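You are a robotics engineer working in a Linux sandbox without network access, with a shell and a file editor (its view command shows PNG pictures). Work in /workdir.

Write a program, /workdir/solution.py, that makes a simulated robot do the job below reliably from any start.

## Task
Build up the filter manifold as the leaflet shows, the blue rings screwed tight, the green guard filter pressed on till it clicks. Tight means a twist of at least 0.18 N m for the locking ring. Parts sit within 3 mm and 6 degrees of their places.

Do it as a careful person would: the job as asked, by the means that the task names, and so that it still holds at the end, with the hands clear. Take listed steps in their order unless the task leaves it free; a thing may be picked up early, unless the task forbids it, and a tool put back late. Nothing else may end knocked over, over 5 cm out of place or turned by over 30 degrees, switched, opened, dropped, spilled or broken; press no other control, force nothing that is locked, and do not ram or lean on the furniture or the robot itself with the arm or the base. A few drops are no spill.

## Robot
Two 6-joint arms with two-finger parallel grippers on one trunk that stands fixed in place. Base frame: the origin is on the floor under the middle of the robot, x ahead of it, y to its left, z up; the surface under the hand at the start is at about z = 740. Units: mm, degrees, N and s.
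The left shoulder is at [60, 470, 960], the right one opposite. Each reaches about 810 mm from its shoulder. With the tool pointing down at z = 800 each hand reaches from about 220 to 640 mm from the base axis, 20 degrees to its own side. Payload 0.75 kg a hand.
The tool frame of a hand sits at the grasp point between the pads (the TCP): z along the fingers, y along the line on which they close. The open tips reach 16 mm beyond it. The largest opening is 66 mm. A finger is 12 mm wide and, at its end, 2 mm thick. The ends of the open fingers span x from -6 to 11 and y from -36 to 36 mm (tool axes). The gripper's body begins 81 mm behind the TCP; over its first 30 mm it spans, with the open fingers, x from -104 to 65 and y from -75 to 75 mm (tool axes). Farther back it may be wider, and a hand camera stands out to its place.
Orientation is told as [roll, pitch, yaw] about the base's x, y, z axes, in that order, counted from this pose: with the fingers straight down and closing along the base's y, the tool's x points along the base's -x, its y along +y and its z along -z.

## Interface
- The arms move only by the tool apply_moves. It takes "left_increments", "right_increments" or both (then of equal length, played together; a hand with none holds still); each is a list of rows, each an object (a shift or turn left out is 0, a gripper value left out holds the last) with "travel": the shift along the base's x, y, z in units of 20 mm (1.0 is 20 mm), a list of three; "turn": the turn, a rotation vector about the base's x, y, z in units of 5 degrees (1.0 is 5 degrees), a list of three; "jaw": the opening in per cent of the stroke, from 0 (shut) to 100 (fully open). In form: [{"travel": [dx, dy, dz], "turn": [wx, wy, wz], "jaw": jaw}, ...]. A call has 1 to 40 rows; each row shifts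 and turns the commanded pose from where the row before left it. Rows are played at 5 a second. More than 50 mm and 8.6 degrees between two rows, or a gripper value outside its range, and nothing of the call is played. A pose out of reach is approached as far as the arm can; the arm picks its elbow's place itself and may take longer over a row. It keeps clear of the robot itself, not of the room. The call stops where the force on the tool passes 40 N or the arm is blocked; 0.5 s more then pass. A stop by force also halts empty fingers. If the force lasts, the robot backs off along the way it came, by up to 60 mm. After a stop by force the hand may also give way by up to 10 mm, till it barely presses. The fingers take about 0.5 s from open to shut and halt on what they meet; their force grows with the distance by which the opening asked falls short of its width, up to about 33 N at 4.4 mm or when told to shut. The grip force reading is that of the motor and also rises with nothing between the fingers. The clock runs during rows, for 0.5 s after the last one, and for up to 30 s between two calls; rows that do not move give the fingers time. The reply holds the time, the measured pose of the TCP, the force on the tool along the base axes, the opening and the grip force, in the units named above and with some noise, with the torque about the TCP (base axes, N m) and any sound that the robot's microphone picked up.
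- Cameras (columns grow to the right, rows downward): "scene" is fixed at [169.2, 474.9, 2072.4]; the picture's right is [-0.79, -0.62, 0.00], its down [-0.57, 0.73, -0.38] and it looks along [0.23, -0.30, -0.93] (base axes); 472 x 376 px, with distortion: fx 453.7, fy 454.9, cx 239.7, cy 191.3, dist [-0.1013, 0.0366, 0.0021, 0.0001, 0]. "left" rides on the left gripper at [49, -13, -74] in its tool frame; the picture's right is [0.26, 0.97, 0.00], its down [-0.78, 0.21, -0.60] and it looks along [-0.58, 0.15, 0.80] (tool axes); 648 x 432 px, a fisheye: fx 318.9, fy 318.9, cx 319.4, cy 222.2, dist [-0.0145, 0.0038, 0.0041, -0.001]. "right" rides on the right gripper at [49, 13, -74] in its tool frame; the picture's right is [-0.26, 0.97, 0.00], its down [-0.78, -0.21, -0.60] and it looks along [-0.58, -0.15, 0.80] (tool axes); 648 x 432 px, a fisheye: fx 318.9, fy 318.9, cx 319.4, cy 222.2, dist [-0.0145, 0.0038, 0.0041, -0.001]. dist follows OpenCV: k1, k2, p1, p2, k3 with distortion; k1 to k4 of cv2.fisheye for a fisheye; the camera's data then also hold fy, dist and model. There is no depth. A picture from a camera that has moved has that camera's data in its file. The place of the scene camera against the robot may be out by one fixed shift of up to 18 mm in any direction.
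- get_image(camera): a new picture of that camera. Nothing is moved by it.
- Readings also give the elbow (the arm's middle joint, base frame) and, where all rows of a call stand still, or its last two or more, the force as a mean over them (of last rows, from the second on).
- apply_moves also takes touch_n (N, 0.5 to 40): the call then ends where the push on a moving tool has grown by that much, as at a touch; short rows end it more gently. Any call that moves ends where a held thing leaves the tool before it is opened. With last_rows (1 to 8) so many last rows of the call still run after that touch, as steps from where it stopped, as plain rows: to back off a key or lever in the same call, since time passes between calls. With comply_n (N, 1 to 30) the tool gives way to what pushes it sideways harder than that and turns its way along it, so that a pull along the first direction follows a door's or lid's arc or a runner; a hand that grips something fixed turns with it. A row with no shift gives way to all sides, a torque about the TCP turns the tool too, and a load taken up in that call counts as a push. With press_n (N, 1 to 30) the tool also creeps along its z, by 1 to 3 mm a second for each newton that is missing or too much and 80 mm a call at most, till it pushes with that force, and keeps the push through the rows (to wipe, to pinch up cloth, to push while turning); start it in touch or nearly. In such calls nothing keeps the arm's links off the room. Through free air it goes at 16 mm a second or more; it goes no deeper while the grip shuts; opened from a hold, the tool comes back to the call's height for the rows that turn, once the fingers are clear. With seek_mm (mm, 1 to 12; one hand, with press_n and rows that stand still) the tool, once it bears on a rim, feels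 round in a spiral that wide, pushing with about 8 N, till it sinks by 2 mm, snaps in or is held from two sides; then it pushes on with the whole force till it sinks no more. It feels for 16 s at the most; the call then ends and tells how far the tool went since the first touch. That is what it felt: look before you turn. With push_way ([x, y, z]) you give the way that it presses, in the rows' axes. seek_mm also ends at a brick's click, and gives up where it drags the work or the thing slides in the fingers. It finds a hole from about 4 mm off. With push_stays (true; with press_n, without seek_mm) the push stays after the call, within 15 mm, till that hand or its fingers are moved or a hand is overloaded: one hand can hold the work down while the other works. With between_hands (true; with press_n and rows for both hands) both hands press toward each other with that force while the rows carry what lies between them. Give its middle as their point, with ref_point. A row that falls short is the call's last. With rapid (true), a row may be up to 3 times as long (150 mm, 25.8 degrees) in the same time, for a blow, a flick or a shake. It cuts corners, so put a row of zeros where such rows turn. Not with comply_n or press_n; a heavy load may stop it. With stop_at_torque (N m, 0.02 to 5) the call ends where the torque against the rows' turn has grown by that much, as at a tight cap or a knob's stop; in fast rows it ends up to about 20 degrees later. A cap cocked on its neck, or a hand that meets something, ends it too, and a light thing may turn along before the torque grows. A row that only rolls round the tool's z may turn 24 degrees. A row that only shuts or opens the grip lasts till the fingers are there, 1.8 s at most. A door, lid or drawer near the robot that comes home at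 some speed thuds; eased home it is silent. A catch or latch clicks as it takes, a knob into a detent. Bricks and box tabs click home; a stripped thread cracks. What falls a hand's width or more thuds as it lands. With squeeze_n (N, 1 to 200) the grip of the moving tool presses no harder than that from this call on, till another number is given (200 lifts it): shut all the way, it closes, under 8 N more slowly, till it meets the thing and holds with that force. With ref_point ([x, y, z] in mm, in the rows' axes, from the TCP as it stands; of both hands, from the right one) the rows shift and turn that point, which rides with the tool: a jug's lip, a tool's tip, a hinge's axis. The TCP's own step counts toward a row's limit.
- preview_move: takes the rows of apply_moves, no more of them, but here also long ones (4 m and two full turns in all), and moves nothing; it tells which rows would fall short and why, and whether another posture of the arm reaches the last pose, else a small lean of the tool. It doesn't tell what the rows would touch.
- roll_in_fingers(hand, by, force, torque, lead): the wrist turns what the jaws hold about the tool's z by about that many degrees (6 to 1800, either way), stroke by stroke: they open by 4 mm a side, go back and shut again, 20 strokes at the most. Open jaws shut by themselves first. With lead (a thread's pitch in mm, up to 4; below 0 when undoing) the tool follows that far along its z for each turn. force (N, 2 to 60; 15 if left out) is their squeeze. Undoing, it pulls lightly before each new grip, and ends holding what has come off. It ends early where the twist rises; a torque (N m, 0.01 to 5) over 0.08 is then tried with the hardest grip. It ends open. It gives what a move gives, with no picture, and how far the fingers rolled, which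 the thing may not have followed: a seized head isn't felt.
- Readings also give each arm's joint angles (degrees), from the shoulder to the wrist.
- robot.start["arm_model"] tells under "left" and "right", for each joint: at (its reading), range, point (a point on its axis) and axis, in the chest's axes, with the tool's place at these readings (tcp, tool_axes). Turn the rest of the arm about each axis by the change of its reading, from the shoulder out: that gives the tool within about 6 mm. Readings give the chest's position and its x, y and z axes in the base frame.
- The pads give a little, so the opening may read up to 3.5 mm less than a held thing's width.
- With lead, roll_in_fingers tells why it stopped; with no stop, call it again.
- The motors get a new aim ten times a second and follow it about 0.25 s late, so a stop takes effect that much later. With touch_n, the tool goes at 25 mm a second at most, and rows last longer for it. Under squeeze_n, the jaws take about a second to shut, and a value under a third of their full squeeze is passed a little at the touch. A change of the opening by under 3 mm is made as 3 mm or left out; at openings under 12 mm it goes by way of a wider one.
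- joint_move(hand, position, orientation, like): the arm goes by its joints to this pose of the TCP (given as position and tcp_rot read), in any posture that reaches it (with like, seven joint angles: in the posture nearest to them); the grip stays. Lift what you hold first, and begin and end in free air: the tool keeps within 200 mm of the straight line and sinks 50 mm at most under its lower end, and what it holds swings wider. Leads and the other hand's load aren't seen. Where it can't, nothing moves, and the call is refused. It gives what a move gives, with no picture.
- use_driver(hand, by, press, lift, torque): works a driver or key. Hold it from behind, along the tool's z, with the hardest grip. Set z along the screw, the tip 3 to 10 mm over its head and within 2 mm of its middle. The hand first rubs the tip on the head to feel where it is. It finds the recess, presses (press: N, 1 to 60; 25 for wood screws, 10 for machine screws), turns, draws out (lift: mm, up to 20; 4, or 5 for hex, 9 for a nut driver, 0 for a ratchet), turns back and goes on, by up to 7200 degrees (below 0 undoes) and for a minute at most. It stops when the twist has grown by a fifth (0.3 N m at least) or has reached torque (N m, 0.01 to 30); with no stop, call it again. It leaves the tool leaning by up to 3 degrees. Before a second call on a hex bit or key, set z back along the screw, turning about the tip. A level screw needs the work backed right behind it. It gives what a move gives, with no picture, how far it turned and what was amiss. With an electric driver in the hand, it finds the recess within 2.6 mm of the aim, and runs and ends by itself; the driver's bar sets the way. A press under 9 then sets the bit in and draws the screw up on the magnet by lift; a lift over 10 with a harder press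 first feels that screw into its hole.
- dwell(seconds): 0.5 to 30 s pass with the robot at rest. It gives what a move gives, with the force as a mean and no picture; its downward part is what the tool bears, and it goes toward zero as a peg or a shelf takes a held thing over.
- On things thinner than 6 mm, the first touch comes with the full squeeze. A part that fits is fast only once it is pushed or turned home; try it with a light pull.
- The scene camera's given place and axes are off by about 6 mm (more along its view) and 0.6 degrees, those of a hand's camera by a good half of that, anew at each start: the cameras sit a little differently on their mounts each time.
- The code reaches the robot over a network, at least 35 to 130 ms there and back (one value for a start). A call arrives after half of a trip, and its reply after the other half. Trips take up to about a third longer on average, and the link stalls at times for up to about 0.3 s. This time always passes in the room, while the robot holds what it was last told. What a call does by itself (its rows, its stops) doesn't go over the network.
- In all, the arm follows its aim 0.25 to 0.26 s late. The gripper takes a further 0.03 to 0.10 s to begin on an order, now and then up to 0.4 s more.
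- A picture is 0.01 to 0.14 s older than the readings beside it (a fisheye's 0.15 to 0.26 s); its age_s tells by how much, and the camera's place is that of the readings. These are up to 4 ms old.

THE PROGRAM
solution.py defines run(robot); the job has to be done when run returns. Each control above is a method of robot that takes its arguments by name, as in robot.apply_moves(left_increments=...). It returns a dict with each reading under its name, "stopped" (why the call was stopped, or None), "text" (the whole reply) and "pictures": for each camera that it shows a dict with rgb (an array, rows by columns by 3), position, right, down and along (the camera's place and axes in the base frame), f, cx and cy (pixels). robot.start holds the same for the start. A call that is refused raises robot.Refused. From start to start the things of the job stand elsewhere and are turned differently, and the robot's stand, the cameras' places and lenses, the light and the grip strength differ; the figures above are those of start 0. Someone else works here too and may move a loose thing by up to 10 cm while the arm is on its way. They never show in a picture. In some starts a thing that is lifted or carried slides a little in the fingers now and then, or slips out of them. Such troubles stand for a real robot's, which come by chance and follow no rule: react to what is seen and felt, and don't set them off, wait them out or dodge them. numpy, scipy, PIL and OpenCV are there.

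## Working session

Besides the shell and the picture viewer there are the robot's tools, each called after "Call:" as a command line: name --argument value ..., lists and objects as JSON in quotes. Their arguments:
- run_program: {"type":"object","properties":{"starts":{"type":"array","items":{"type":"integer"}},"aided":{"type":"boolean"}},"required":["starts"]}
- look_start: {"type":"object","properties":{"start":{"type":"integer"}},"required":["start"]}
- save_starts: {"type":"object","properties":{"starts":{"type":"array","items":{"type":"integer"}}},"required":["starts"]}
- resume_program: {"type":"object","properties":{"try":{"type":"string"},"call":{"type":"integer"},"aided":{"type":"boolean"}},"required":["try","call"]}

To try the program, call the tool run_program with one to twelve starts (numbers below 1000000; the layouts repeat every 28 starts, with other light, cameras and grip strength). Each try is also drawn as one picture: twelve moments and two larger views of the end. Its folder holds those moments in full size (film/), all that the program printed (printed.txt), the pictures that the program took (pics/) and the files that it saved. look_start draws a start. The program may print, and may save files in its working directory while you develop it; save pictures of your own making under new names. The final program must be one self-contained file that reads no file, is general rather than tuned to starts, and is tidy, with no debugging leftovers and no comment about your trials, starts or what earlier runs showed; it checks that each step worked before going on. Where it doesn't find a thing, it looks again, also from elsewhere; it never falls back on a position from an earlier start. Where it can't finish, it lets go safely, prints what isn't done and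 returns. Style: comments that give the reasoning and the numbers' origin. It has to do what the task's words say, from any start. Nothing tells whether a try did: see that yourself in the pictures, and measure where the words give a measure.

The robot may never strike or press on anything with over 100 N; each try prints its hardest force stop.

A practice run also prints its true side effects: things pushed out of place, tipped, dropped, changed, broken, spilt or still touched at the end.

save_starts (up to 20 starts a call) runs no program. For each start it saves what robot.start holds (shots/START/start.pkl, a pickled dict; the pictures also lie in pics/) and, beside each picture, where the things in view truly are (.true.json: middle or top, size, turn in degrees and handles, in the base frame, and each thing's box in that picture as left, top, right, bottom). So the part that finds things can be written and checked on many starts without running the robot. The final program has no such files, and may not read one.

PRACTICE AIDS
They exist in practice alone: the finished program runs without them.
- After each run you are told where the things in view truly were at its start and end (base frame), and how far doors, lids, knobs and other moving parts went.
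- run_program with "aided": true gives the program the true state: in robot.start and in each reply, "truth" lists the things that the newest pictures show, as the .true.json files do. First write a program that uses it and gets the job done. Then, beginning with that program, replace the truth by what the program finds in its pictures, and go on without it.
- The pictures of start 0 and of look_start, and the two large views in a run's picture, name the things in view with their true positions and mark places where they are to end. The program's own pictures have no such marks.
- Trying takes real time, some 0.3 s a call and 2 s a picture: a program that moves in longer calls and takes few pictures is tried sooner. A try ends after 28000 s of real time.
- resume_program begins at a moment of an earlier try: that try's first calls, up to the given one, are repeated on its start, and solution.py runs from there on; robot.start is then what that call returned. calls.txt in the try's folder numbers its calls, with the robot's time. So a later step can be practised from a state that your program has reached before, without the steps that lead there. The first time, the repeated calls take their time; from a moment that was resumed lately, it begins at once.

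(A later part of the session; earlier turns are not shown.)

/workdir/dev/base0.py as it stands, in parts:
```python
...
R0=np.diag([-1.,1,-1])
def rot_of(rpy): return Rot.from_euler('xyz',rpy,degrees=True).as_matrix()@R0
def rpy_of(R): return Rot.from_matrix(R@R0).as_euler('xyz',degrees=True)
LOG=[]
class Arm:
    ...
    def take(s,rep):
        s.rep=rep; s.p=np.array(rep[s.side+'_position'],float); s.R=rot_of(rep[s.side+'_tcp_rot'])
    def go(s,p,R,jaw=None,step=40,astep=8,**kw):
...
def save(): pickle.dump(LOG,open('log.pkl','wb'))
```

```bash
cd /workdir/runs/005_start0; ls -R . | head -60; cat calls.txt; head -c 1500 printed.txt
```

```text
.:
calls.txt
film
film.png
log.pkl
pics
printed.txt
solution.py

./film:
00_0s.png
01_0s.png
02_5s.png
03_5s.png
04_5s.png
05_11s.png
06_11s.png
07_11s.png
08_11s.png
09_11s.png
10_12s.png
11_12s.png

./pics:
000_left.json
000_left.png
000_right.json
000_right.png
000_scene.json
000_scene.png
003_left.json
003_left.png
005_left.json
005_left.png
008_left.json
008_left.png
010_left.json
010_left.png
012_left.json
012_left.png
015_left.json
015_left.png
016_scene.json
016_scene.png
018_left.json
018_left.png
1 1.8 s apply_moves
2 3.2 s apply_moves
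3 3.3 s get_image
4 4.5 s apply_moves
5 4.6 s get_image
6 5.4 s apply_moves
7 5.4 s get_image
8 6.8 s apply_moves
9 6.9 s get_image
10 7.9 s apply_moves
11 8.0 s get_image
12 10.8 s apply_moves
13 10.9 s get_image
14 11.0 s get_image
15 12.4 s apply_moves
16 12.5 s get_image
['Refused', 'start']
[{'name': 'rubber bung', 'centre': [670.0, 311.0, 754.0], 'size': [42.0, 42.0, 28.0], 'yaw': 127.0, 'tilt': 0, 'foot_top_z': [740.0, 768.0]}, {'name': 'filter head', 'centre': [770.0, 306.0, 773.0], 'size': [50.0, 50.0, 66.0], 'yaw': -19.0, 'tilt': 0, 'foot_top_z': [740.0, 806.0]}, {'name': 'frit disc', 'centre': [364.0, 165.0, 757.0], 'size': [36.0, 36.0, 6.0], 'yaw': -90.0, 'tilt': 0, 'foot_top_z': [754.0, 760.0]}, {'name': 'filter funnel', 'centre': [615.0, -9.0, 771.0], 'size': [49.0, 49.0, 62.0], 'yaw': 128.0, 'tilt': 0, 'foot_top_z': [740.0, 802.0]}, {'name': 'funnel lid', 'centre': [534.0, -273.0, 752.0], 'size': [50.0, 50.0, 25.0], 'yaw': -50.0, 'tilt': 0, 'foot_top_z': [740.0, 765.0]}, {'name': 'rubber bung', 'centre': [523.0, 434.0, 754.0], 'size': [42.0, 42.0, 28.0], 'yaw': -124.0, 'tilt': 0, 'foot_top_z': [740.0, 768.0]}, {'name': 'filter head', 'centre': [528.0, 48.0, 773.0], 'size': [50.0, 50.0, 66.0], 'yaw': 162.0, 'tilt': 0, 'foot_top_z': [740.0, 806.0]}, {'name': 'frit disc', 'centre': [364.0, 95.0, 757.0], 'size': [36.0, 36.0, 6.0], 'yaw': -90.0, 'tilt': 0, 'foot_top_z': [754.0, 760.0]}, {'name': 'filter funnel', 'centre': [502.0, -143.0, 771.0], 'size': [49.0, 49.0, 62.0], 'yaw': 122.0, 'tilt': 0, 'foot_top_z': [740.0, 802.0]}, {'name': 'funnel lid', 'centre': [375.0, -168.0, 752.0], 'size': [50.0, 50.0, 25.0], 'yaw': -68.0, 'tilt': 0, 'foot_top_z': [740.0, 765.0]}, {'name': 'rubber bung', 'centre': [346.0, 271.0, 754.0], 'size': [42.0,
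```

View /workdir/runs/005_start0/film.png

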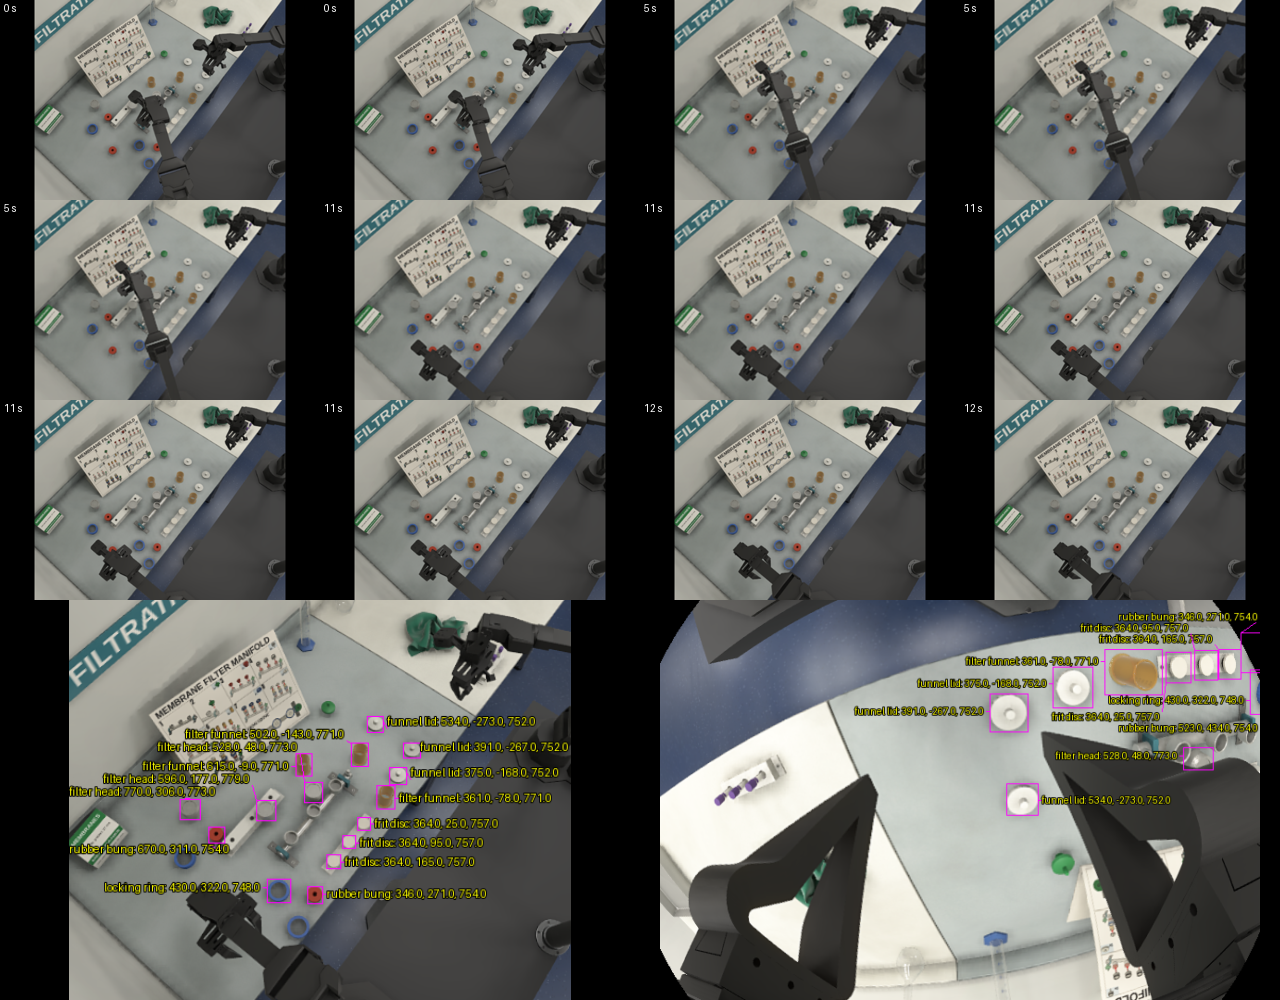

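```bash
cd /workdir/runs/005_start0/pics; python3 - <<'E'
import cv2,numpy as np
for n in ['005','010','012']:
    im=cv2.imread(f'{n}_left.png')[::-1,::-1]
    cv2.imwrite(f'/tmp/v{n}.png',cv2.resize(im,None,fx=2.5,fy=2.5,interpolation=cv2.INTER_CUBIC))
E
```

```text
(no output)
```

View /tmp/v005.png

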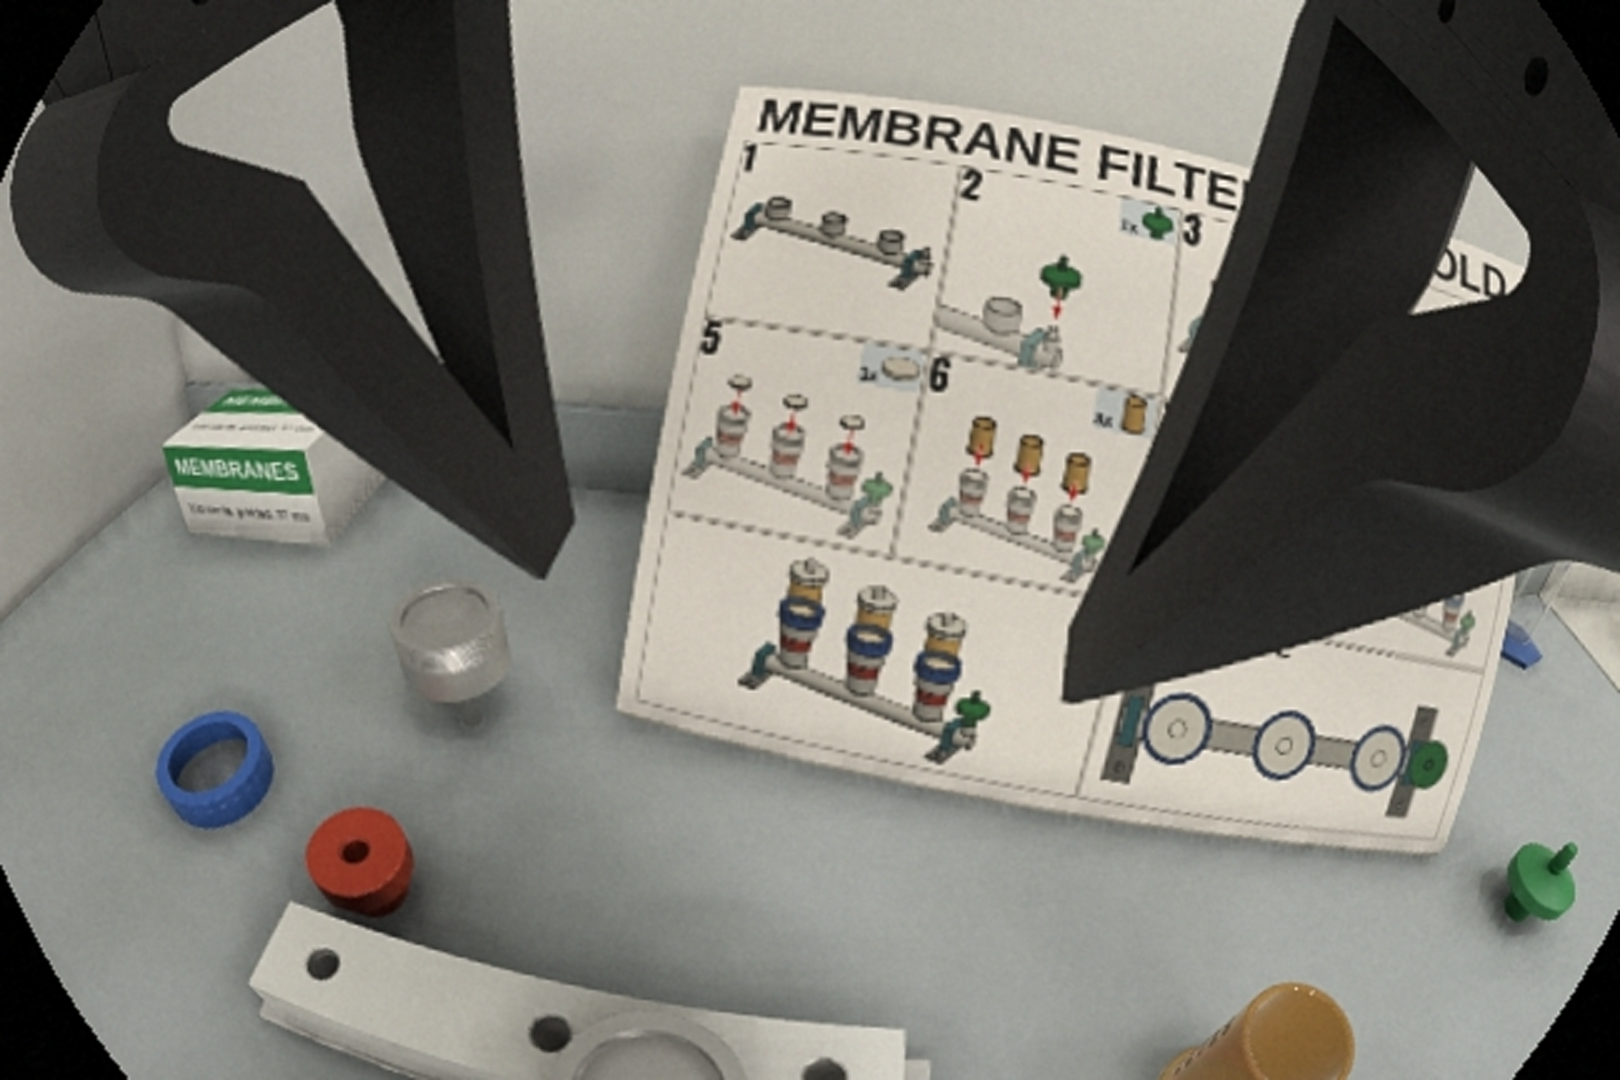

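View /tmp/v012.png

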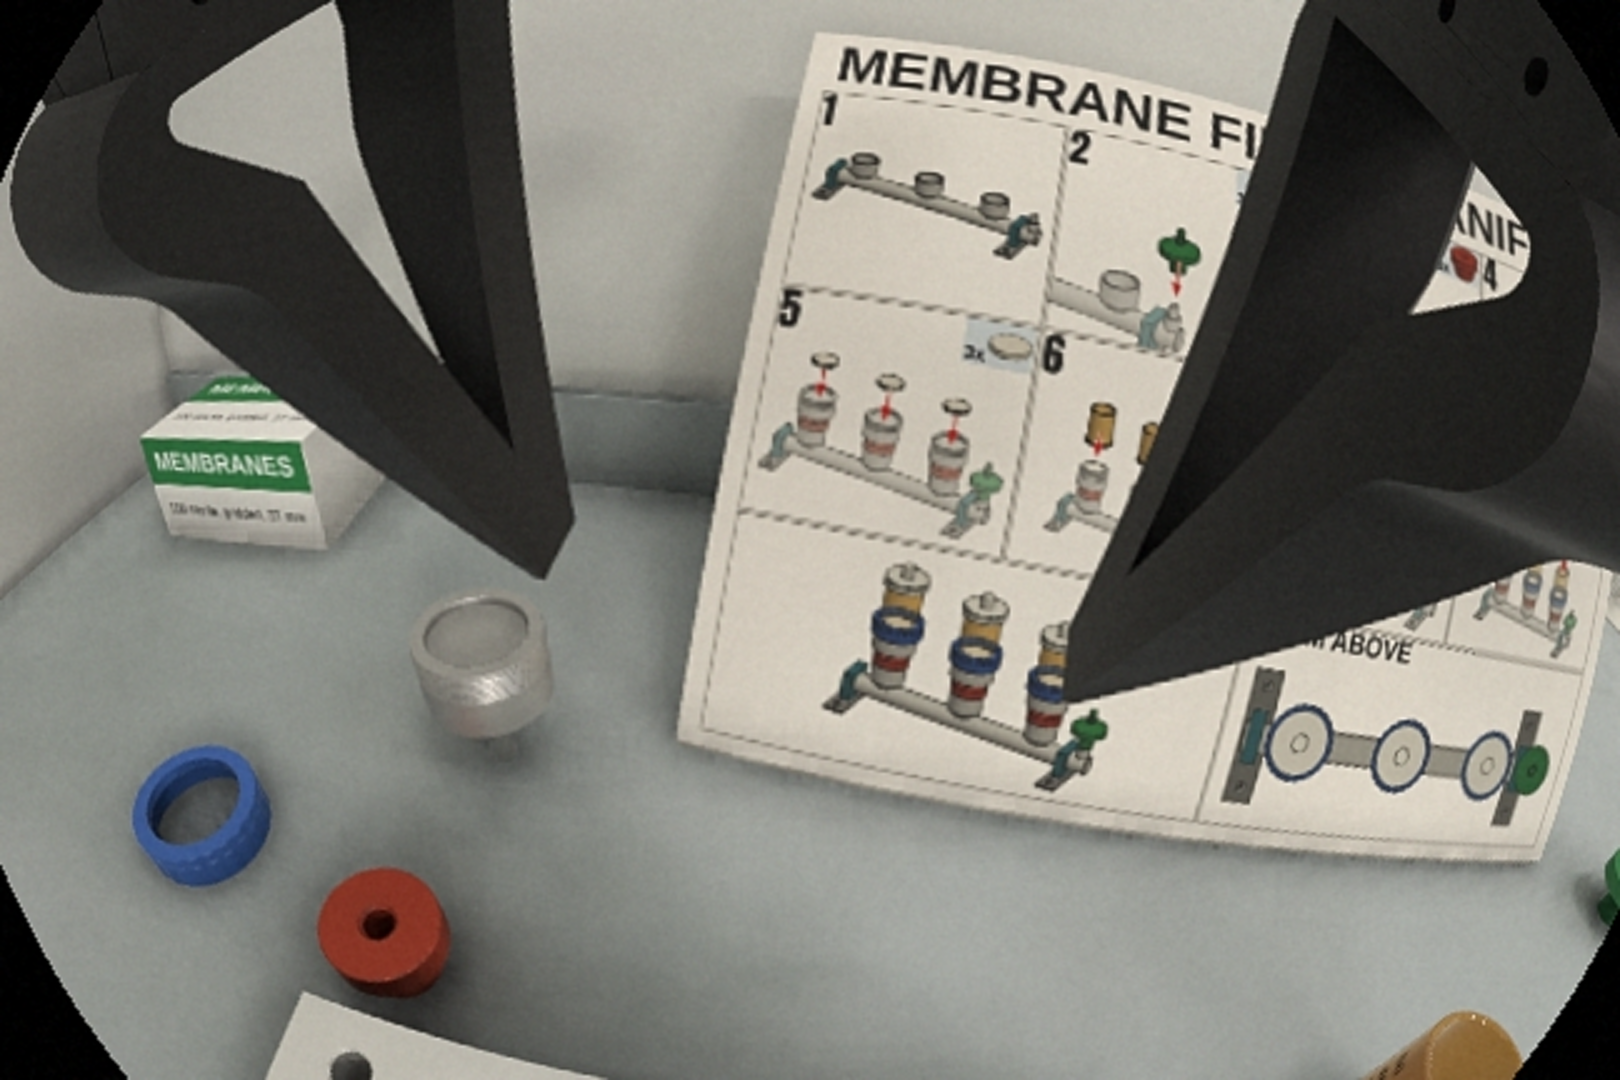

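```bash
cd /workdir
cat > dev/kin0.py <<'E'
SH={'left':np.array([60.,470,960]),'right':np.array([60.,-470,960])}
def rx(a): c,s=np.cos(a),np.sin(a); return np.array([[1,0,0],[0,c,-s],[0,s,c]])
def ry(a): c,s=np.cos(a),np.sin(a); return np.array([[c,0,s],[0,1,0],[-s,0,c]])
def rz(a): c,s=np.cos(a),np.sin(a); return np.array([[c,-s,0],[s,c,0],[0,0,1]])
TOOL=np.array([[0,0,1.],[0,1,0],[-1,0,0]])
def fk(side,q):
    m=-1 if side=='left' else 1
    q=np.radians(q)
    A=rz(m*q[0])@ry(q[1]); e=SH[side]+A@[60,0,300]
    B=A@ry(q[2]-np.pi/2); w=e+B@[300,0,0]
    C=B@rx(m*q[3])@ry(q[4])@rx(m*q[5])
    return w+C@[199.7,0,0],C@TOOL
def ik(side,p,R):
    m=-1 if side=='left' else 1
    w=p-199.7*R[:,2]-SH[side]; d=np.linalg.norm(w); U=np.hypot(60,300)
    if d>U+300: return None
    q0=np.arctan2(w[1],w[0]); rad=np.hypot(w[0],w[1])
    a=np.arccos((U*U+d*d-300*300)/(2*U*d)); b=np.arccos((U*U+300*300-d*d)/(2*U*300))
    q1=np.arctan2(rad,w[2])-a-np.arctan2(60,300); q2=np.pi-b+np.arctan2(60,300)
    M=(rz(q0)@ry(q1+q2-np.pi/2)).T@R@TOOL.T
    q4=np.arccos(np.clip(M[0,0],-1,1)); q3=np.arctan2(M[1,0],-M[2,0]); q5=np.arctan2(M[0,1],M[0,2])
    return np.degrees([m*q0,q1,q2,m*q3,q4,m*q5])
E
cat dev/base0.py dev/kin0.py - > /tmp/t.py <<'E'
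import re
for s in [0,3]:
  st=pickle.load(open(f'/workdir/shots/{s}/start.pkl','rb'))
  for side in SH:
    q=np.delete(st['arm_model'][side]['at'],2)
    p,R=fk(side,q); print(p.round(2),st[side+'_position'],rpy_of(R).round(2),st[side+'_tcp_rot'], ik(side,p,R).round(2),q)
    c=st['pictures'][side]; R=rot_of(st[side+'_tcp_rot']);p=np.array(st[side+'_position'])
    print('  cam',(R.T@(c['position']-p)).round(2),(R.T@np.array([c['right'],c['down'],c['along']]).T).T.round(3).tolist(),c['f'],c['fy'],c['cx'],c['cy'],c['dist'])
for s in range(28):
  st=pickle.load(open(f'/workdir/shots/{s}/start.pkl','rb'))
  o=[]
  for side in SH:
    c=st['pictures'][side]; R=rot_of(st[side+'_tcp_rot']);p=np.array(st[side+'_position'])
    o+=[(R.T@(c['position']-p)).round(0),(R.T@c['along']).round(2),c['f'],c['cx'],c['cy'],c['rgb'].shape[:2]]
  c=st['pictures']['scene']
  print(s,*o,c['position'],c['f'],c['rgb'].shape[:2],st['chest position'])
E
python3 /tmp/t.py
```

```text
[419.22 221.62 997.9 ] [419.1, 221.8, 997.9] [ 0.53  0.69 -0.21] [0.5, 0.6, -0.2] [ 3.468e+01  1.627e+01  8.016e+01 -4.000e-02  8.444e+01  3.447e+01] [ 3.468e+01  1.627e+01  8.016e+01 -4.000e-02  8.444e+01  3.447e+01]
  cam [ 48.33 -13.02 -74.21] [[0.257, 0.966, 0.001], [-0.776, 0.207, -0.596], [-0.576, 0.152, 0.803]] 318.9 318.9 319.4 222.2 [-0.0145  0.0038  0.0041 -0.001 ]
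[ 328.85 -127.84 1056.25] [328.8, -128.2, 1056.5] [-0.68  0.49  0.27] [-0.7, 0.4, 0.2] [ 5.186e+01  1.571e+01  6.982e+01 -4.000e-02  9.531e+01  5.158e+01] [ 5.186e+01  1.571e+01  6.982e+01 -4.000e-02  9.531e+01  5.158e+01]
  cam [ 48.27  12.17 -73.32] [[-0.255, 0.967, 0.001], [-0.776, -0.204, -0.596], [-0.576, -0.153, 0.803]] 318.9 318.9 319.4 222.2 [-0.0145  0.0038  0.0041 -0.001 ]
[ 370.36  271.64 1058.17] [370.3, 271.9, 1058.2] [ 0.4   0.81 -0.17] [0.4, 0.8, -0.1] [32.53  2.2  87.73  0.1  90.97 32.36] [32.53  2.2  87.73  0.1  90.97 32.36]
  cam [ 48.51 -13.07 -73.92] [[0.255, 0.967, -0.001], [-0.775, 0.204, -0.598], [-0.578, 0.153, 0.802]] 318.9 318.9 319.4 222.2 [-0.0145  0.0038  0.0041 -0.001 ]
[ 281.08  -63.33 1048.3 ] [281.0, -63.8, 1048.4] [-0.71  0.55  0.39] [-0.7, 0.5, 0.3] [61.41 21.93 61.93  0.14 97.03 61.03] [61.41 21.93 61.93  0.14 97.03 61.03]
  cam [ 48.18  12.05 -73.74] [[-0.256, 0.967, -0.001], [-0.776, -0.206, -0.596], [-0.577, -0.152, 0.803]] 318.9 318.9 319.4 222.2 [-0.0145  0.0038  0.0041 -0.001 ]
0 [ 48. -13. -74.] [-0.58  0.15  0.8 ] 318.9 319.4 222.2 (432, 648) [ 48.  12. -73.] [-0.58 -0.15  0.8 ] 318.9 319.4 222.2 (432, 648) [ 169.2  474.9 2072.4] 453.7 (376, 472) [-0.0, 0.0, 960.1]
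1 [ 49. -13. -74.] [-0.58  0.15  0.8 ] 318.9 319.4 222.2 (432, 648) [ 49.  12. -74.] [-0.58 -0.15  0.8 ] 318.9 319.4 222.2 (432, 648) [-412.  -825.5 2213.6] 458.0 (376, 472) [0.0, -0.1, 960.0]
2 [ 48. -12. -74.] [-0.58  0.15  0.8 ] 318.9 319.4 222.2 (432, 648) [ 48.  13. -73.] [-0.58 -0.15  0.8 ] 318.9 319.4 222.2 (432, 648) [ 160.2 -445.4 1618. ] 388.1 (376, 472) [0.1, -0.0, 960.0]
3 [ 49. -13. -74.] [-0.58  0.15  0.8 ] 318.9 319.4 222.2 (432, 648) [ 48.  12. -74.] [-0.58 -0.15  0.8 ] 318.9 319.4 222.2 (432, 648) [-293.6 -674.6 2309.6] 458.0 (376, 472) [0.1, -0.2, 960.0]
4 [ 48. -13. -74.] [-0.58  0.15  0.8 ] 318.9 319.4 222.2 (432, 648) [ 48.  12. -73.] [-0.58 -0.15  0.8 ] 318.9 319.4 222.2 (432, 648) [-455.9 -689.  2264.7] 458.0 (376, 472) [-0.1, 0.0, 959.9]
5 [ 49. -12. -74.] [-0.58  0.15  0.8 ] 318.9 319.4 222.2 (432, 648) [ 48.  14. -73.] [-0.58 -0.15  0.8 ] 318.9 319.4 222.2 (432, 648) [-282.7 -964.6 2025.1] 458.0 (376, 472) [0.2, -0.1, 960.0]
6 [ 49. -13. -74.] [-0.58  0.15  0.8 ] 318.9 319.4 222.2 (432, 648) [ 49.  14. -74.] [-0.58 -0.15  0.8 ] 318.9 319.4 222.2 (432, 648) [ 250.9  272.2 1892.5] 318.4 (376, 472) [-0.2, 0.2, 960.0]
7 [ 49. -13. -74.] [-0.58  0.15  0.8 ] 318.9 319.4 222.2 (432, 648) [ 49.  13. -74.] [-0.58 -0.15  0.8 ] 318.9 319.4 222.2 (432, 648) [ 360.7 -659.1 1463.4] 373.0 (376, 472) [-0.0, -0.0, 959.9]
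8 [ 49. -12. -74.] [-0.58  0.15  0.8 ] 318.9 319.4 222.2 (432, 648) [ 48.  14. -74.] [-0.58 -0.15  0.8 ] 318.9 319.4 222.2 (432, 648) [-261.5 -430.1 1370.5] 445.1 (376, 472) [-0.1, 0.0, 960.0]
9 [ 48. -12. -74.] [-0.58  0.15  0.8 ] 318.9 319.4 222.2 (432, 648) [ 48.  13. -73.] [-0.58 -0.15  0.8 ] 318.9 319.4 222.2 (432, 648) [ 127.8 -630.8 1538.5] 351.4 (376, 472) [0.1, 0.0, 959.9]
10 [ 49. -13. -74.] [-0.58  0.15  0.8 ] 318.9 319.4 222.2 (432, 648) [ 48.  14. -74.] [-0.58 -0.15  0.8 ] 318.9 319.4 222.2 (432, 648) [ 369.2 -757.3 1501.2] 330.8 (376, 472) [-0.0, -0.0, 960.1]
11 [ 48. -13. -74.] [-0.58  0.15  0.8 ] 318.9 319.4 222.2 (432, 648) [ 48.  12. -73.] [-0.58 -0.15  0.8 ] 318.9 319.4 222.2 (432, 648) [  94.6  516.  1679.4] 355.0 (376, 472) [0.1, 0.0, 960.0]
12 [ 49. -13. -74.] [-0.58  0.15  0.8 ] 318.9 319.4 222.2 (432, 648) [ 49.  12. -73.] [-0.58 -0.15  0.8 ] 318.9 319.4 222.2 (432, 648) [ 131.6 -573.9 1417.3] 432.6 (376, 472) [0.1, 0.1, 960.0]
13 [ 48. -13. -74.] [-0.58  0.15  0.8 ] 318.9 319.4 222.2 (432, 648) [ 49.  12. -73.] [-0.58 -0.15  0.8 ] 318.9 319.4 222.2 (432, 648) [ -411.7 -1227.2  1730.7] 458.0 (376, 472) [0.1, 0.3, 960.0]
14 [ 49. -12. -74.] [-0.58  0.15  0.8 ] 318.9 319.4 222.2 (432, 648) [ 48.  14. -73.] [-0.58 -0.15  0.8 ] 318.9 319.4 222.2 (432, 648) [-441.9 -571.6 2263.5] 458.0 (376, 472) [-0.2, -0.1, 959.9]
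15 [ 49. -13. -74.] [-0.58  0.15  0.8 ] 318.9 319.4 222.2 (432, 648) [ 47.  13. -72.] [-0.58 -0.15  0.8 ] 318.9 319.4 222.2 (432, 648) [-113.5 -993.2 2091.8] 458.0 (376, 472) [0.0, -0.0, 960.0]
16 [ 49. -13. -74.] [-0.58  0.15  0.8 ] 318.9 319.4 222.2 (432, 648) [ 49.  14. -73.] [-0.58 -0.15  0.8 ] 318.9 319.4 222.2 (432, 648) [-350.3 -721.1 2188.3] 458.0 (376, 472) [-0.0, 0.1, 960.0]
17 [ 48. -13. -74.] [-0.58  0.15  0.8 ] 318.9 319.4 222.2 (432, 648) [ 48.  13. -73.] [-0.58 -0.15  0.8 ] 318.9 319.4 222.2 (432, 648) [-171.2 -579.9 1892.4] 458.0 (376, 472) [-0.0, 0.0, 960.0]
18 [ 49. -13. -74.] [-0.58  0.15  0.8 ] 318.9 319.4 222.2 (432, 648) [ 49.  13. -73.] [-0.58 -0.15  0.8 ] 318.9 319.4 222.2 (432, 648) [ -321.2 -1222.9  1794.4] 458.0 (376, 472) [0.1, 0.0, 960.0]
19 [ 48. -13. -74.] [-0.58  0.15  0.8 ] 318.9 319.4 222.2 (432, 648) [ 48.  12. -73.] [-0.58 -0.15  0.8 ] 318.9 319.4 222.2 (432, 648) [-231.  -883.5 2180.5] 458.0 (376, 472) [0.1, 0.0, 959.8]
20 [ 48. -13. -74.] [-0.58  0.15  0.8 ] 318.9 319.4 222.2 (432, 648) [ 48.  12. -73.] [-0.58 -0.15  0.8 ] 318.9 319.4 222.2 (432, 648) [  58.7  501.9 2129.5] 458.0 (376, 472) [-0.0, 0.0, 960.0]
21 [ 49. -13. -74.] [-0.58  0.15  0.8 ] 318.9 319.4 222.2 (432, 648) [ 49.  13. -74.] [-0.58 -0.15  0.8 ] 318.9 319.4 222.2 (432, 648) [-246.3 -423.5 1967.2] 458.0 (376, 472) [-0.1, -0.1, 959.8]
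22 [ 48. -12. -74.] [-0.58  0.15  0.8 ] 318.9 319.4 222.2 (432, 648) [ 48.  14. -73.] [-0.58 -0.15  0.8 ] 318.9 319.4 222.2 (432, 648) [-325.8 -681.8 2265.5] 458.0 (376, 472) [0.1, 0.1, 959.9]
23 [ 49. -13. -74.] [-0.58  0.15  0.8 ] 318.9 319.4 222.2 (432, 648) [ 49.  14. -73.] [-0.58 -0.15  0.8 ] 318.9 319.4 222.2 (432, 648) [-444.3 -691.8 2184.6] 458.0 (376, 472) [-0.0, -0.1, 960.1]
24 [ 48. -13. -74.] [-0.58  0.15  0.8 ] 318.9 319.4 222.2 (432, 648) [ 49.  12. -74.] [-0.58 -0.15  0.8 ] 318.9 319.4 222.2 (432, 648) [-573.3 -754.8 2055.5] 458.0 (376, 472) [-0.0, 0.0, 959.8]
25 [ 49. -13. -74.] [-0.58  0.15  0.8 ] 318.9 319.4 222.2 (432, 648) [ 49.  12. -74.] [-0.58 -0.15  0.8 ] 318.9 319.4 222.2 (432, 648) [ -971.9 -1147.4  2192.7] 458.0 (376, 472) [0.1, -0.1, 960.0]
26 [ 48. -13. -74.] [-0.58  0.15  0.8 ] 318.9 319.4 222.2 (432, 648) [ 48.  13. -74.] [-0.58 -0.15  0.8 ] 318.9 319.4 222.2 (432, 648) [ -526.5 -1056.   1872.9] 458.0 (376, 472) [0.1, 0.0, 960.0]
27 [ 49. -13. -74.] [-0.58  0.15  0.8 ] 318.9 319.4 222.2 (432, 648) [ 50.  12. -73.] [-0.58 -0.15  0.8 ] 318.9 319.4 222.2 (432, 648) [ -963.2 -1046.4  2095.6] 458.0 (376, 472) [-0.1, 0.1, 960.1]
```

```bash
cd /workdir && cat dev/base0.py dev/kin0.py - > solution.py <<'E'
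def pose(az,tilt,roll=0):
    # tool leaning toward azimuth az by tilt, then rolled about its own z
    return rz(np.radians(az))@ry(-np.radians(tilt))@R0@rz(np.radians(roll))
def run(robot):
    L=Arm(robot,'left'); Rr=Arm(robot,'right')
    def view(A,p,az,tilt,roll=0):
        R=pose(az,tilt,roll); q=ik(A.side,np.array(p,float),R)
        if q is None or q[2]<25: print('skip',p,az,tilt); return
        A.go(p,R,step=30,astep=6)
        rep=robot.dwell(seconds=0.5); A.take(rep)
        r=robot.get_image(camera=A.side); LOG.append((A.side,rep,r,A.cp,A.cR))
    def small(A):
        for d in [(0,0,0),(0,0,0),(1,0,0),(1,0,0),(1,0,0),(1,0,0),(1,0,0),(2,0,0),(2,0,0),(-1,0,0),(-1,0,0),(-2,0,0),(-2,0,0),(-2,0,0),(-2,0,0),(0,0,2),(0,0,2),(0,0,2),(0,0,2),(0,0,2),(0,0,-2),(0,0,-2),(0,0,-2),(0,0,-2),(0,0,-2),(0,2,0),(0,2,0),(0,2,0),(0,2,0),(0,-2,0),(0,-2,0),(0,-2,0),(0,-2,0)]:
            A.go(A.cp+d,A.cR)
    Rr.go([250,-420,1050],pose(0,0))
    for v in [([380,220,980],0,0),([330,250,900],-20,0),([400,200,880],-30,0),([400,120,870],-40,10),([420,40,870],-45,25),([330,100,870],-30,0),([280,100,950],-50,0),([300,100,1000],0,-15),([380,330,860],0,0),([400,380,850],-60,0),([480,300,870],-90,0),([470,380,1000],-90,0),([520,300,900],-20,0),([620,330,880],-10,20),([680,330,880],-10,35),([480,400,830],30,0),([300,350,830],-30,0),([300,350,950],20,-20),([350,250,950],-40,20,40),([350,250,950],-40,20,-40),([380,220,980],0,0)]:
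        view(L,*v)
    small(L)
    L.go([300,420,1050],pose(0,0))
    robot.get_image(camera='scene')
    for v in [([330,-200,980],0,0),([330,-200,880],20,0),([400,-110,870],40,10),([420,-30,870],50,25),([300,-50,900],50,0),([280,0,900],60,10),([480,-200,900],90,0),([480,-300,850],0,0),([570,-250,850],20,10),([630,-240,850],20,25),([300,-250,830],30,0),([300,-200,1000],50,-15),([350,-200,950],40,20,40),([350,-200,950],40,20,-40),([560,-130,930],30,45),([590,-80,930],20,55),([330,-200,980],0,0)]:
        view(Rr,*v)
    save()
E
```

```text
(no output)
```

Call:
run_program --starts '[0]' --aided true

```text
start 0: the program ran to its end; ended at 152 s after 150 calls; force stops 0; side effects: none; picture: runs/006_start0/film.png
truly, at the start (base frame, mm): rubber bung middle [670.0, 311.0, 754.0], turned 127.0 degrees; filter head middle [770.0, 306.0, 773.0], turned -19.0 degrees; frit disc middle [364.0, 165.0, 757.0], turned -90.0 degrees; filter funnel middle [615.0, -9.0, 771.0], turned 128.0 degrees; funnel lid middle [534.0, -273.0, 752.0], turned -50.0 degrees; rubber bung middle [523.0, 434.0, 754.0], turned -124.0 degrees; filter head middle [528.0, 48.0, 773.0], turned 162.0 degrees; frit disc middle [364.0, 95.0, 757.0], turned -90.0 degrees; filter funnel middle [502.0, -143.0, 771.0], turned 122.0 degrees; funnel lid middle [375.0, -168.0, 752.0], turned -68.0 degrees; rubber bung middle [346.0, 271.0, 754.0], turned -153.0 degrees; filter head middle [596.0, 177.0, 779.0], turned -140.0 degrees; frit disc middle [364.0, 25.0, 757.0], turned -90.0 degrees; filter funnel middle [361.0, -78.0, 771.0], turned 122.0 degrees; funnel lid middle [391.0, -267.0, 752.0], turned -102.0 degrees; locking ring middle [430.0, 322.0, 748.0],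 turned 24.0 degrees
truly, at the end (base frame, mm): rubber bung middle [670.0, 311.0, 754.0], turned 127.0 degrees; filter head middle [770.0, 306.0, 773.0], turned -19.0 degrees; frit disc middle [364.0, 165.0, 757.0], turned -90.0 degrees; filter funnel middle [615.0, -9.0, 771.0], turned 128.0 degrees; funnel lid middle [534.0, -273.0, 752.0], turned -50.0 degrees; rubber bung middle [523.0, 434.0, 754.0], turned -124.0 degrees; filter head middle [528.0, 48.0, 773.0], turned 162.0 degrees; frit disc middle [364.0, 95.0, 757.0], turned -90.0 degrees; filter funnel middle [502.0, -143.0, 771.0], turned 122.0 degrees; funnel lid middle [375.0, -168.0, 752.0], turned -68.0 degrees; rubber bung middle [346.0, 271.0, 754.0], turned -153.0 degrees; filter head middle [596.0, 177.0, 779.0], turned -140.0 degrees; frit disc middle [364.0, 25.0, 757.0], turned -90.0 degrees; filter funnel middle [361.0, -78.0, 771.0], turned 122.0 degrees; funnel lid middle [391.0, -267.0, 752.0], turned -102.0 degrees; locking ring middle [430.0, 322.0, 748.0], turned 24.0 degrees
 3.5, -1.7] None t 94.6 pics [] real 1.1
left go [ 300.  420. 1050.] [0. 0. 0.] -> [ 303.1  415.6 1056.5] [-0.5, -0.2, 0.2] F [6.4, -1.7, 1.5] None t 96.4 pics [] real 1.4
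right go [ 330. -200.  980.] [0. 0. 0.] -> [ 326.1 -203.4  981.2] [0.1, 0.4, 0.0] F [-5.1, -5.6, -0.6] None t 98.8 pics [] real 1.8
right go [ 330. -200.  880.] [ 0.  0. 20.] -> [ 327.6 -202.3  886.4] [0.9, -0.4, 20.1] F [1.0, 1.9, 3.4] None t 101.4 pics [] real 1.1
right go [ 400. -110.  870.] [ -0. -10.  40.] -> [ 396.7 -115.2  870.8] [0.7, -9.1, 39.5] F [-5.7, -7.2, 0.3] None t 103.9 pics [] real 1.0
right go [420. -30. 870.] [ -0. -25.  50.] -> [417.6 -36.2 868.7] [0.8, -23.8, 49.8] F [-6.6, -7.9, 0.9] None t 106.4 pics [] real 1.0
right go [300. -50. 900.] [ 0.  0. 50.] -> [299.1 -57.  889.1] [0.4, 1.6, 50.1] F [1.0, 0.5, -5.0] None t 109.2 pics [] real 1.1
right go [280.   0. 900.] [  0. -10.  60.] -> [277.1  -5.3 892.3] [0.9, -8.4, 59.6] F [0.8, 0.0, -1.9] None t 111.6 pics [] real 1.1
right go [ 480. -200.  900.] [ 0.  0. 90.] -> [ 476.8 -202.8  899.3] [1.7, 0.0, 89.5] F [-10.5, -5.4, -0.5] None t 115.4 pics [] real 2.0
right go [ 480. -300.  850.] [0. 0. 0.] -> [ 475.1 -302.5  844. ] [0.1, 1.3, 0.2] F [10.7, 4.2, -2.6] None t 120.2 pics [] real 2.8
right go [ 570. -250.  850.] [  0. -10.  20.] -> [ 565.2 -255.4  849.4] [0.9, -9.4, 19.8] F [-11.3, -5.0, 0.4] None t 122.7 pics [] real 1.0
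right go [ 630. -240.  850.] [  0. -25.  20.] -> [ 623.4 -242.3  847.7] [0.8, -24.3, 19.9] F [-5.3, -0.5, 2.6] None t 125.0 pics [] real 1.0
right go [ 300. -250.  830.] [ 0.  0. 30.] -> [ 299.5 -250.9  829.5] [0.7, 0.3, 30.1] F [5.4, 4.4, -5.5] None t 129.2 pics [] real 2.3
right go [ 300. -200. 1000.] [ 0. 15. 50.] -> [ 299.4 -205.8  999.9] [0.9, 15.1, 49.5] F [-5.0, -5.4, -3.3] None t 132.1 pics [] real 1.2
right go [ 350. -200.  950.] [ 13.2 -15.2  -1.8] -> [ 347.9 -202.7  949.2] [13.2, -14.7, -1.8] F [7.6, 6.1, -0.8] None t 136.1 pics [] real 2.2
right go [ 350. -200.  950.] [-13.2 -15.2  81.8] -> [ 344.6 -203.5  949.6] [-11.4, -14.9, 81.6] F [-3.4, -2.7, -2.1] None t 140.6 pics [] real 2.5
right go [ 560. -130.  930.] [ -0. -45.  30.] -> [ 552.2 -133.6  925.1] [0.9, -43.9, 30.1] F [-7.1, -5.5, 1.3] None t 144.3 pics [] real 1.9
right go [590. -80. 930.] [ -0. -55.  20.] -> [585.  -84.1 926.3] [0.6, -54.4, 20.6] F [-7.6, -8.0, 2.1] None t 146.8 pics [] real 1.1
right go [ 330. -200.  980.] [0. 0. 0.] -> [ 332.1 -199.9  977.8] [-0.1, -0.4, 0.3] F [6.7, 7.4, 0.2] None t 150.5 pics [] real 2.1
```

```bash
cd /workdir/runs/006_start0; head -56 printed.txt | cut -c1-150; python3 - <<'E'
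import pickle,cv2,numpy as np
L=pickle.load(open('log.pkl','rb'))
ims=[]
for i,(side,rep,r,cp,cR) in enumerate(L):
    im=r['pictures'][side]['rgb'][::-1,::-1,::-1].copy(); cv2.putText(im,f'{i}',(10,30),0,1,(0,0,255),2); ims.append(im)
while len(ims)%9: ims.append(np.zeros_like(im))
for k in range(0,len(ims),9):
    cv2.imwrite(f'/tmp/m{k//9}.png',np.vstack([np.hstack(ims[k+j:k+j+3]) for j in (0,3,6)]))
print(len(L))
E
```

```text
right go [ 250. -420. 1050.] [0. 0. 0.] -> [ 249.8 -416.  1054.7] [0.4, -0.2, -0.1] F [5.1, 1.7, 2.3] None t 2.2 pics [] real 1.8
left go [380. 220. 980.] [0. 0. 0.] -> [381.3 220.4 976.6] [0.6, 0.7, -0.1] F [9.5, -6.7, 0.1] None t 3.2 pics [] real 0.9
left go [330. 250. 900.] [  0.   0. -20.] -> [329.4 248.8 899.4] [0.1, 0.7, -19.7] F [7.0, -5.6, -1.8] None t 5.7 pics [] real 1.2
left go [400. 200. 880.] [  0.   0. -30.] -> [397.3 201.6 883. ] [-0.5, 0.1, -29.7] F [-6.9, 4.3, 0.6] None t 8.2 pics [] real 1.0
left go [400. 120. 870.] [  0. -10. -40.] -> [396.1 121.4 869.7] [-0.7, -9.6, -39.8] F [-6.0, 5.9, 2.4] None t 10.5 pics [] real 1.0
left go [420.  40. 870.] [  0. -25. -45.] -> [415.3  42.2 867.4] [-0.4, -24.4, -45.0] F [-5.6, 7.3, 1.7] None t 12.8 pics [] real 1.0
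left go [330. 100. 870.] [  0.   0. -30.] -> [329.4 101.6 863.9] [0.4, 0.6, -30.4] F [5.8, -8.0, -4.2] None t 15.6 pics [] real 1.3
left go [280. 100. 950.] [  0.   0. -50.] -> [280.  102.7 942.6] [-0.3, 1.2, -49.6] F [0.8, -2.8, -4.7] None t 18.1 pics [] real 1.1
left go [ 300.  100. 1000.] [ 0. 15.  0.] -> [ 299.2  101.1 1001.9] [0.0, 14.4, 0.0] F [-7.0, 8.4, -2.8] None t 21.6 pics [] real 1.7
left go [380. 330. 860.] [0. 0. 0.] -> [379.2 329.9 863.1] [-0.2, 0.5, 0.2] F [5.0, -2.6, -0.7] None t 25.4 pics [] real 2.1
left go [400. 380. 850.] [  0.   0. -60.] -> [396.  379.1 855.9] [-0.9, -0.5, -59.7] F [-3.2, 1.6, 2.6] None t 29.3 pics [] real 2.1
left go [480. 300. 870.] [  0.   0. -90.] -> [476.6 301.8 872.4] [-1.4, -0.7, -89.5] F [-8.2, 3.5, 0.4] None t 32.2 pics [] real 1.4
left go [ 470.  380. 1000.] [  0.   0. -90.] -> [469.6 376.6 991.9] [-2.8, -0.4, -89.6] F [2.4, 0.4, -5.3] None t 35.1 pics [] real 1.5
left go [520. 300. 900.] [  0.   0. -20.] -> [517.7 300.3 902.6] [-0.6, 0.3, -20.2] F [-8.2, 3.7, 0.4] None t 39.3 pics [] real 2.2
left go [620. 330. 880.] [  0. -20. -10.] -> [613.8 330.7 881.1] [-0.6, -19.1, -9.9] F [-9.6, 2.9, 0.2] None t 41.8 pics [] real 1.1
left go [680. 330. 880.] [  0. -35. -10.] -> [674.8 328.3 877.8] [-0.6, -34.2, -10.0] F [-9.8, 2.2, 1.9] None t 44.3 pics [] real 1.1
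left go [480. 400. 830.] [ 0.  0. 30.] -> [477.2 400.7 825.4] [0.3, 0.3, 29.6] F [8.4, -1.5, -5.9] None t 47.8 pics [] real 2.0
left go [300. 350. 830.] [  0.   0. -30.] -> [296.7 350.2 834.6] [-0.6, 0.3, -29.8] F [6.6, -3.3, -3.2] None t 51.7 pics [] real 2.2
left go [300. 350. 950.] [-0. 20. 20.] -> [297.7 351.  949. ] [0.5, 20.1, 19.9] F [1.1, -0.9, -5.0] None t 55.3 pics [] real 1.9
left go [350. 250. 950.] [ 13.2 -15.2 -81.8] -> [349.3 250.6 949.7] [11.5, -14.9, -81.3] F [6.9, -4.4, -0.1] None t 60.6 pics [] real 2.9
left go [350. 250. 950.] [-13.2 -15.2   1.8] -> [348.8 249.  949.5] [-12.9, -14.9, 1.6] F [4.3, -4.1, -1.0] None t 65.3 pics [] real 2.5
left go [380. 220. 980.] [0. 0. 0.] -> [378.  220.9 981.6] [-0.5, -0.3, 0.1] F [-6.2, 6.1, -1.4] None t 67.9 pics [] real 1.1
left go [380. 220. 980.] [0. 0. 0.] -> [378.3 220.4 982.3] [-0.4, -0.2, 0.1] F [-5.4, 4.1, -2.2] None t 69.8 pics [] real 0.6
left go [380. 220. 980.] [0. 0. 0.] -> [378.4 220.3 982.4] [-0.4, -0.2, 0.1] F [-6.9, 4.2, -1.6] None t 70.6 pics [] real 0.6
left go [381. 220. 980.] [0. 0. 0.] -> [379.  220.  981.8] [-0.3, -0.1, 0.1] F [-6.7, 5.6, -2.5] None t 71.3 pics [] real 0.7
left go [382. 220. 980.] [0. 0. 0.] -> [379.9 219.3 982.4] [-0.4, -0.2, 0.1] F [-7.3, 4.8, -2.6] None t 72.2 pics [] real 0.7
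left go [383. 220. 980.] [0. 0. 0.] -> [380.1 219.2 982.9] [-0.4, -0.2, 0.1] F [-7.9, 4.4, -1.6] None t 73.0 pics [] real 1.1
left go [384. 220. 980.] [0. 0. 0.] -> [381.6 218.8 983.3] [-0.4, -0.2, 0.1] F [-7.6, 4.9, -2.9] None t 73.7 pics [] real 0.6
left go [385. 220. 980.] [0. 0. 0.] -> [382.4 219.5 983.1] [-0.4, -0.2, 0.1] F [-7.5, 5.2, -3.1] None t 74.5 pics [] real 0.6
left go [387. 220. 980.] [0. 0. 0.] -> [384.1 219.4 982.9] [-0.4, -0.2, 0.1] F [-7.9, 5.0, -2.9] None t 75.3 pics [] real 0.6
left go [389. 220. 980.] [0. 0. 0.] -> [387.1 218.6 982.1] [-0.4, -0.2, 0.1] F [-7.3, 4.8, -2.8] None t 76.1 pics [] real 0.6
left go [388. 220. 980.] [0. 0. 0.] -> [387.2 218.6 982.2] [-0.4, -0.2, 0.1] F [-3.8, 1.8, -1.7] None t 76.8 pics [] real 0.6
left go [387. 220. 980.] [0. 0. 0.] -> [387.2 218.6 982.1] [-0.4, -0.2, 0.1] F [1.1, -0.1, 1.4] None t 77.6 pics [] real 0.6
left go [385. 220. 980.] [0. 0. 0.] -> [385.6 218.4 981.1] [-0.2, 0.0, 0.1] F [4.2, -2.7, 1.7] None t 78.4 pics [] real 1.0
left go [383. 220. 980.] [0. 0. 0.] -> [383.6 218.  979.4] [0.0, 0.2, 0.1] F [6.2, -4.6, 1.0] None t 79.2 pics [] real 0.6
left go [381. 220. 980.] [0. 0. 0.] -> [381.8 218.1 977.7] [0.2, 0.5, 0.1] F [8.6, -7.1, 1.0] None t 79.9 pics [] real 0.6
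left go [379. 220. 980.] [0. 0. 0.] -> [379.6 218.6 976.2] [0.3, 0.7, 0.1] F [8.7, -7.4, 1.5] None t 80.7 pics [] real 0.6
left go [379. 220. 982.] [0. 0. 0.] -> [379.3 218.8 976.9] [0.3, 0.7, 0.1] F [4.8, -4.1, -3.4] None t 81.5 pics [] real 0.6
left go [379. 220. 984.] [0. 0. 0.] -> [378.6 219.1 978. ] [0.4, 0.8, 0.1] F [1.4, -1.3, -5.1] None t 82.2 pics [] real 0.6
left go [379. 220. 986.] [0. 0. 0.] -> [378.  219.8 979.1] [0.5, 0.9, 0.1] F [1.8, -1.5, -5.5] None t 83.0 pics [] real 0.6
left go [379. 220. 988.] [0. 0. 0.] -> [378.1 219.6 980.5] [0.5, 0.9, 0.1] F [1.7, -1.4, -5.1] None t 83.8 pics [] real 1.1
left go [379. 220. 990.] [0. 0. 0.] -> [378.1 219.6 982.6] [0.5, 0.9, 0.1] F [2.2, -1.4, -5.0] None t 84.6 pics [] real 0.6
left go [379. 220. 988.] [0. 0. 0.] -> [378.1 219.6 983.8] [0.5, 0.8, 0.1] F [7.0, -6.1, -0.7] None t 85.3 pics [] real 0.6
left go [379. 220. 986.] [0. 0. 0.] -> [379.1 219.  983.7] [0.2, 0.5, 0.1] F [8.2, -5.9, 1.0] None t 86.1 pics [] real 0.6
left go [379. 220. 984.] [0. 0. 0.] -> [379.2 218.8 982.6] [0.1, 0.4, 0.1] F [7.1, -6.4, 1.8] None t 86.9 pics [] real 0.6
left go [379. 220. 982.] [0. 0. 0.] -> [379.4 218.5 981.3] [0.1, 0.3, 0.1] F [6.8, -5.2, 2.3] None t 87.7 pics [] real 0.6
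left go [379. 220. 980.] [0. 0. 0.] -> [378.5 219.2 979.2] [0.1, 0.3, 0.1] F [6.7, -5.3, 1.7] None t 88.4 pics [] real 0.5
left go [379. 222. 980.] [0. 0. 0.] -> [377.4 220.4 976.5] [0.3, 0.6, 0.1] F [8.0, -7.2, 1.3] None t 89.2 pics [] real 1.1
left go [379. 224. 980.] [0. 0. 0.] -> [378.1 222.  975.8] [0.3, 0.6, 0.1] F [8.5, -7.4, 0.7] None t 90.0 pics [] real 0.7
left go [379. 226. 980.] [0. 0. 0.] -> [378.2 224.6 976. ] [0.3, 0.6, 0.2] F [8.8, -7.1, 0.8] None t 90.7 pics [] real 0.5
left go [379. 228. 980.] [0. 0. 0.] -> [378.3 225.5 976.4] [0.3, 0.6, 0.1] F [9.6, -6.3, 0.6] None t 91.5 pics [] real 0.7
left go [379. 226. 980.] [0. 0. 0.] -> [378.2 225.8 976.6] [0.3, 0.6, 0.1] F [5.3, -3.0, -0.7] None t 92.3 pics [] real 0.6
left go [379. 224. 980.] [0. 0. 0.] -> [377.7 224.8 976.7] [0.3, 0.6, 0.1] F [-1.2, 1.4, -3.3] None t 93.1 pics [] real 0.7
left go [379. 222. 980.] [0. 0. 0.] -> [377.  222.4 978.1] [0.1, 0.4, 0.1] F [-2.1, 1.9, -2.5] None t 93.8 pics [] real 0.6
left go [379. 220. 980.] [0. 0. 0.] -> [377.3 221.  979.2] [0.0, 0.2, 0.1] F [-2.7, 3.5, -1.7] None t 94.6 pics [] real 1.1
left go [ 300.  420. 1050.] [0. 0. 0.] -> [ 303.1  415.6 1056.5] [-0.5, -0.2, 0.2] F [6.4, -1.7, 1.5] None t 96.4 pics [] real 1.4
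38
```

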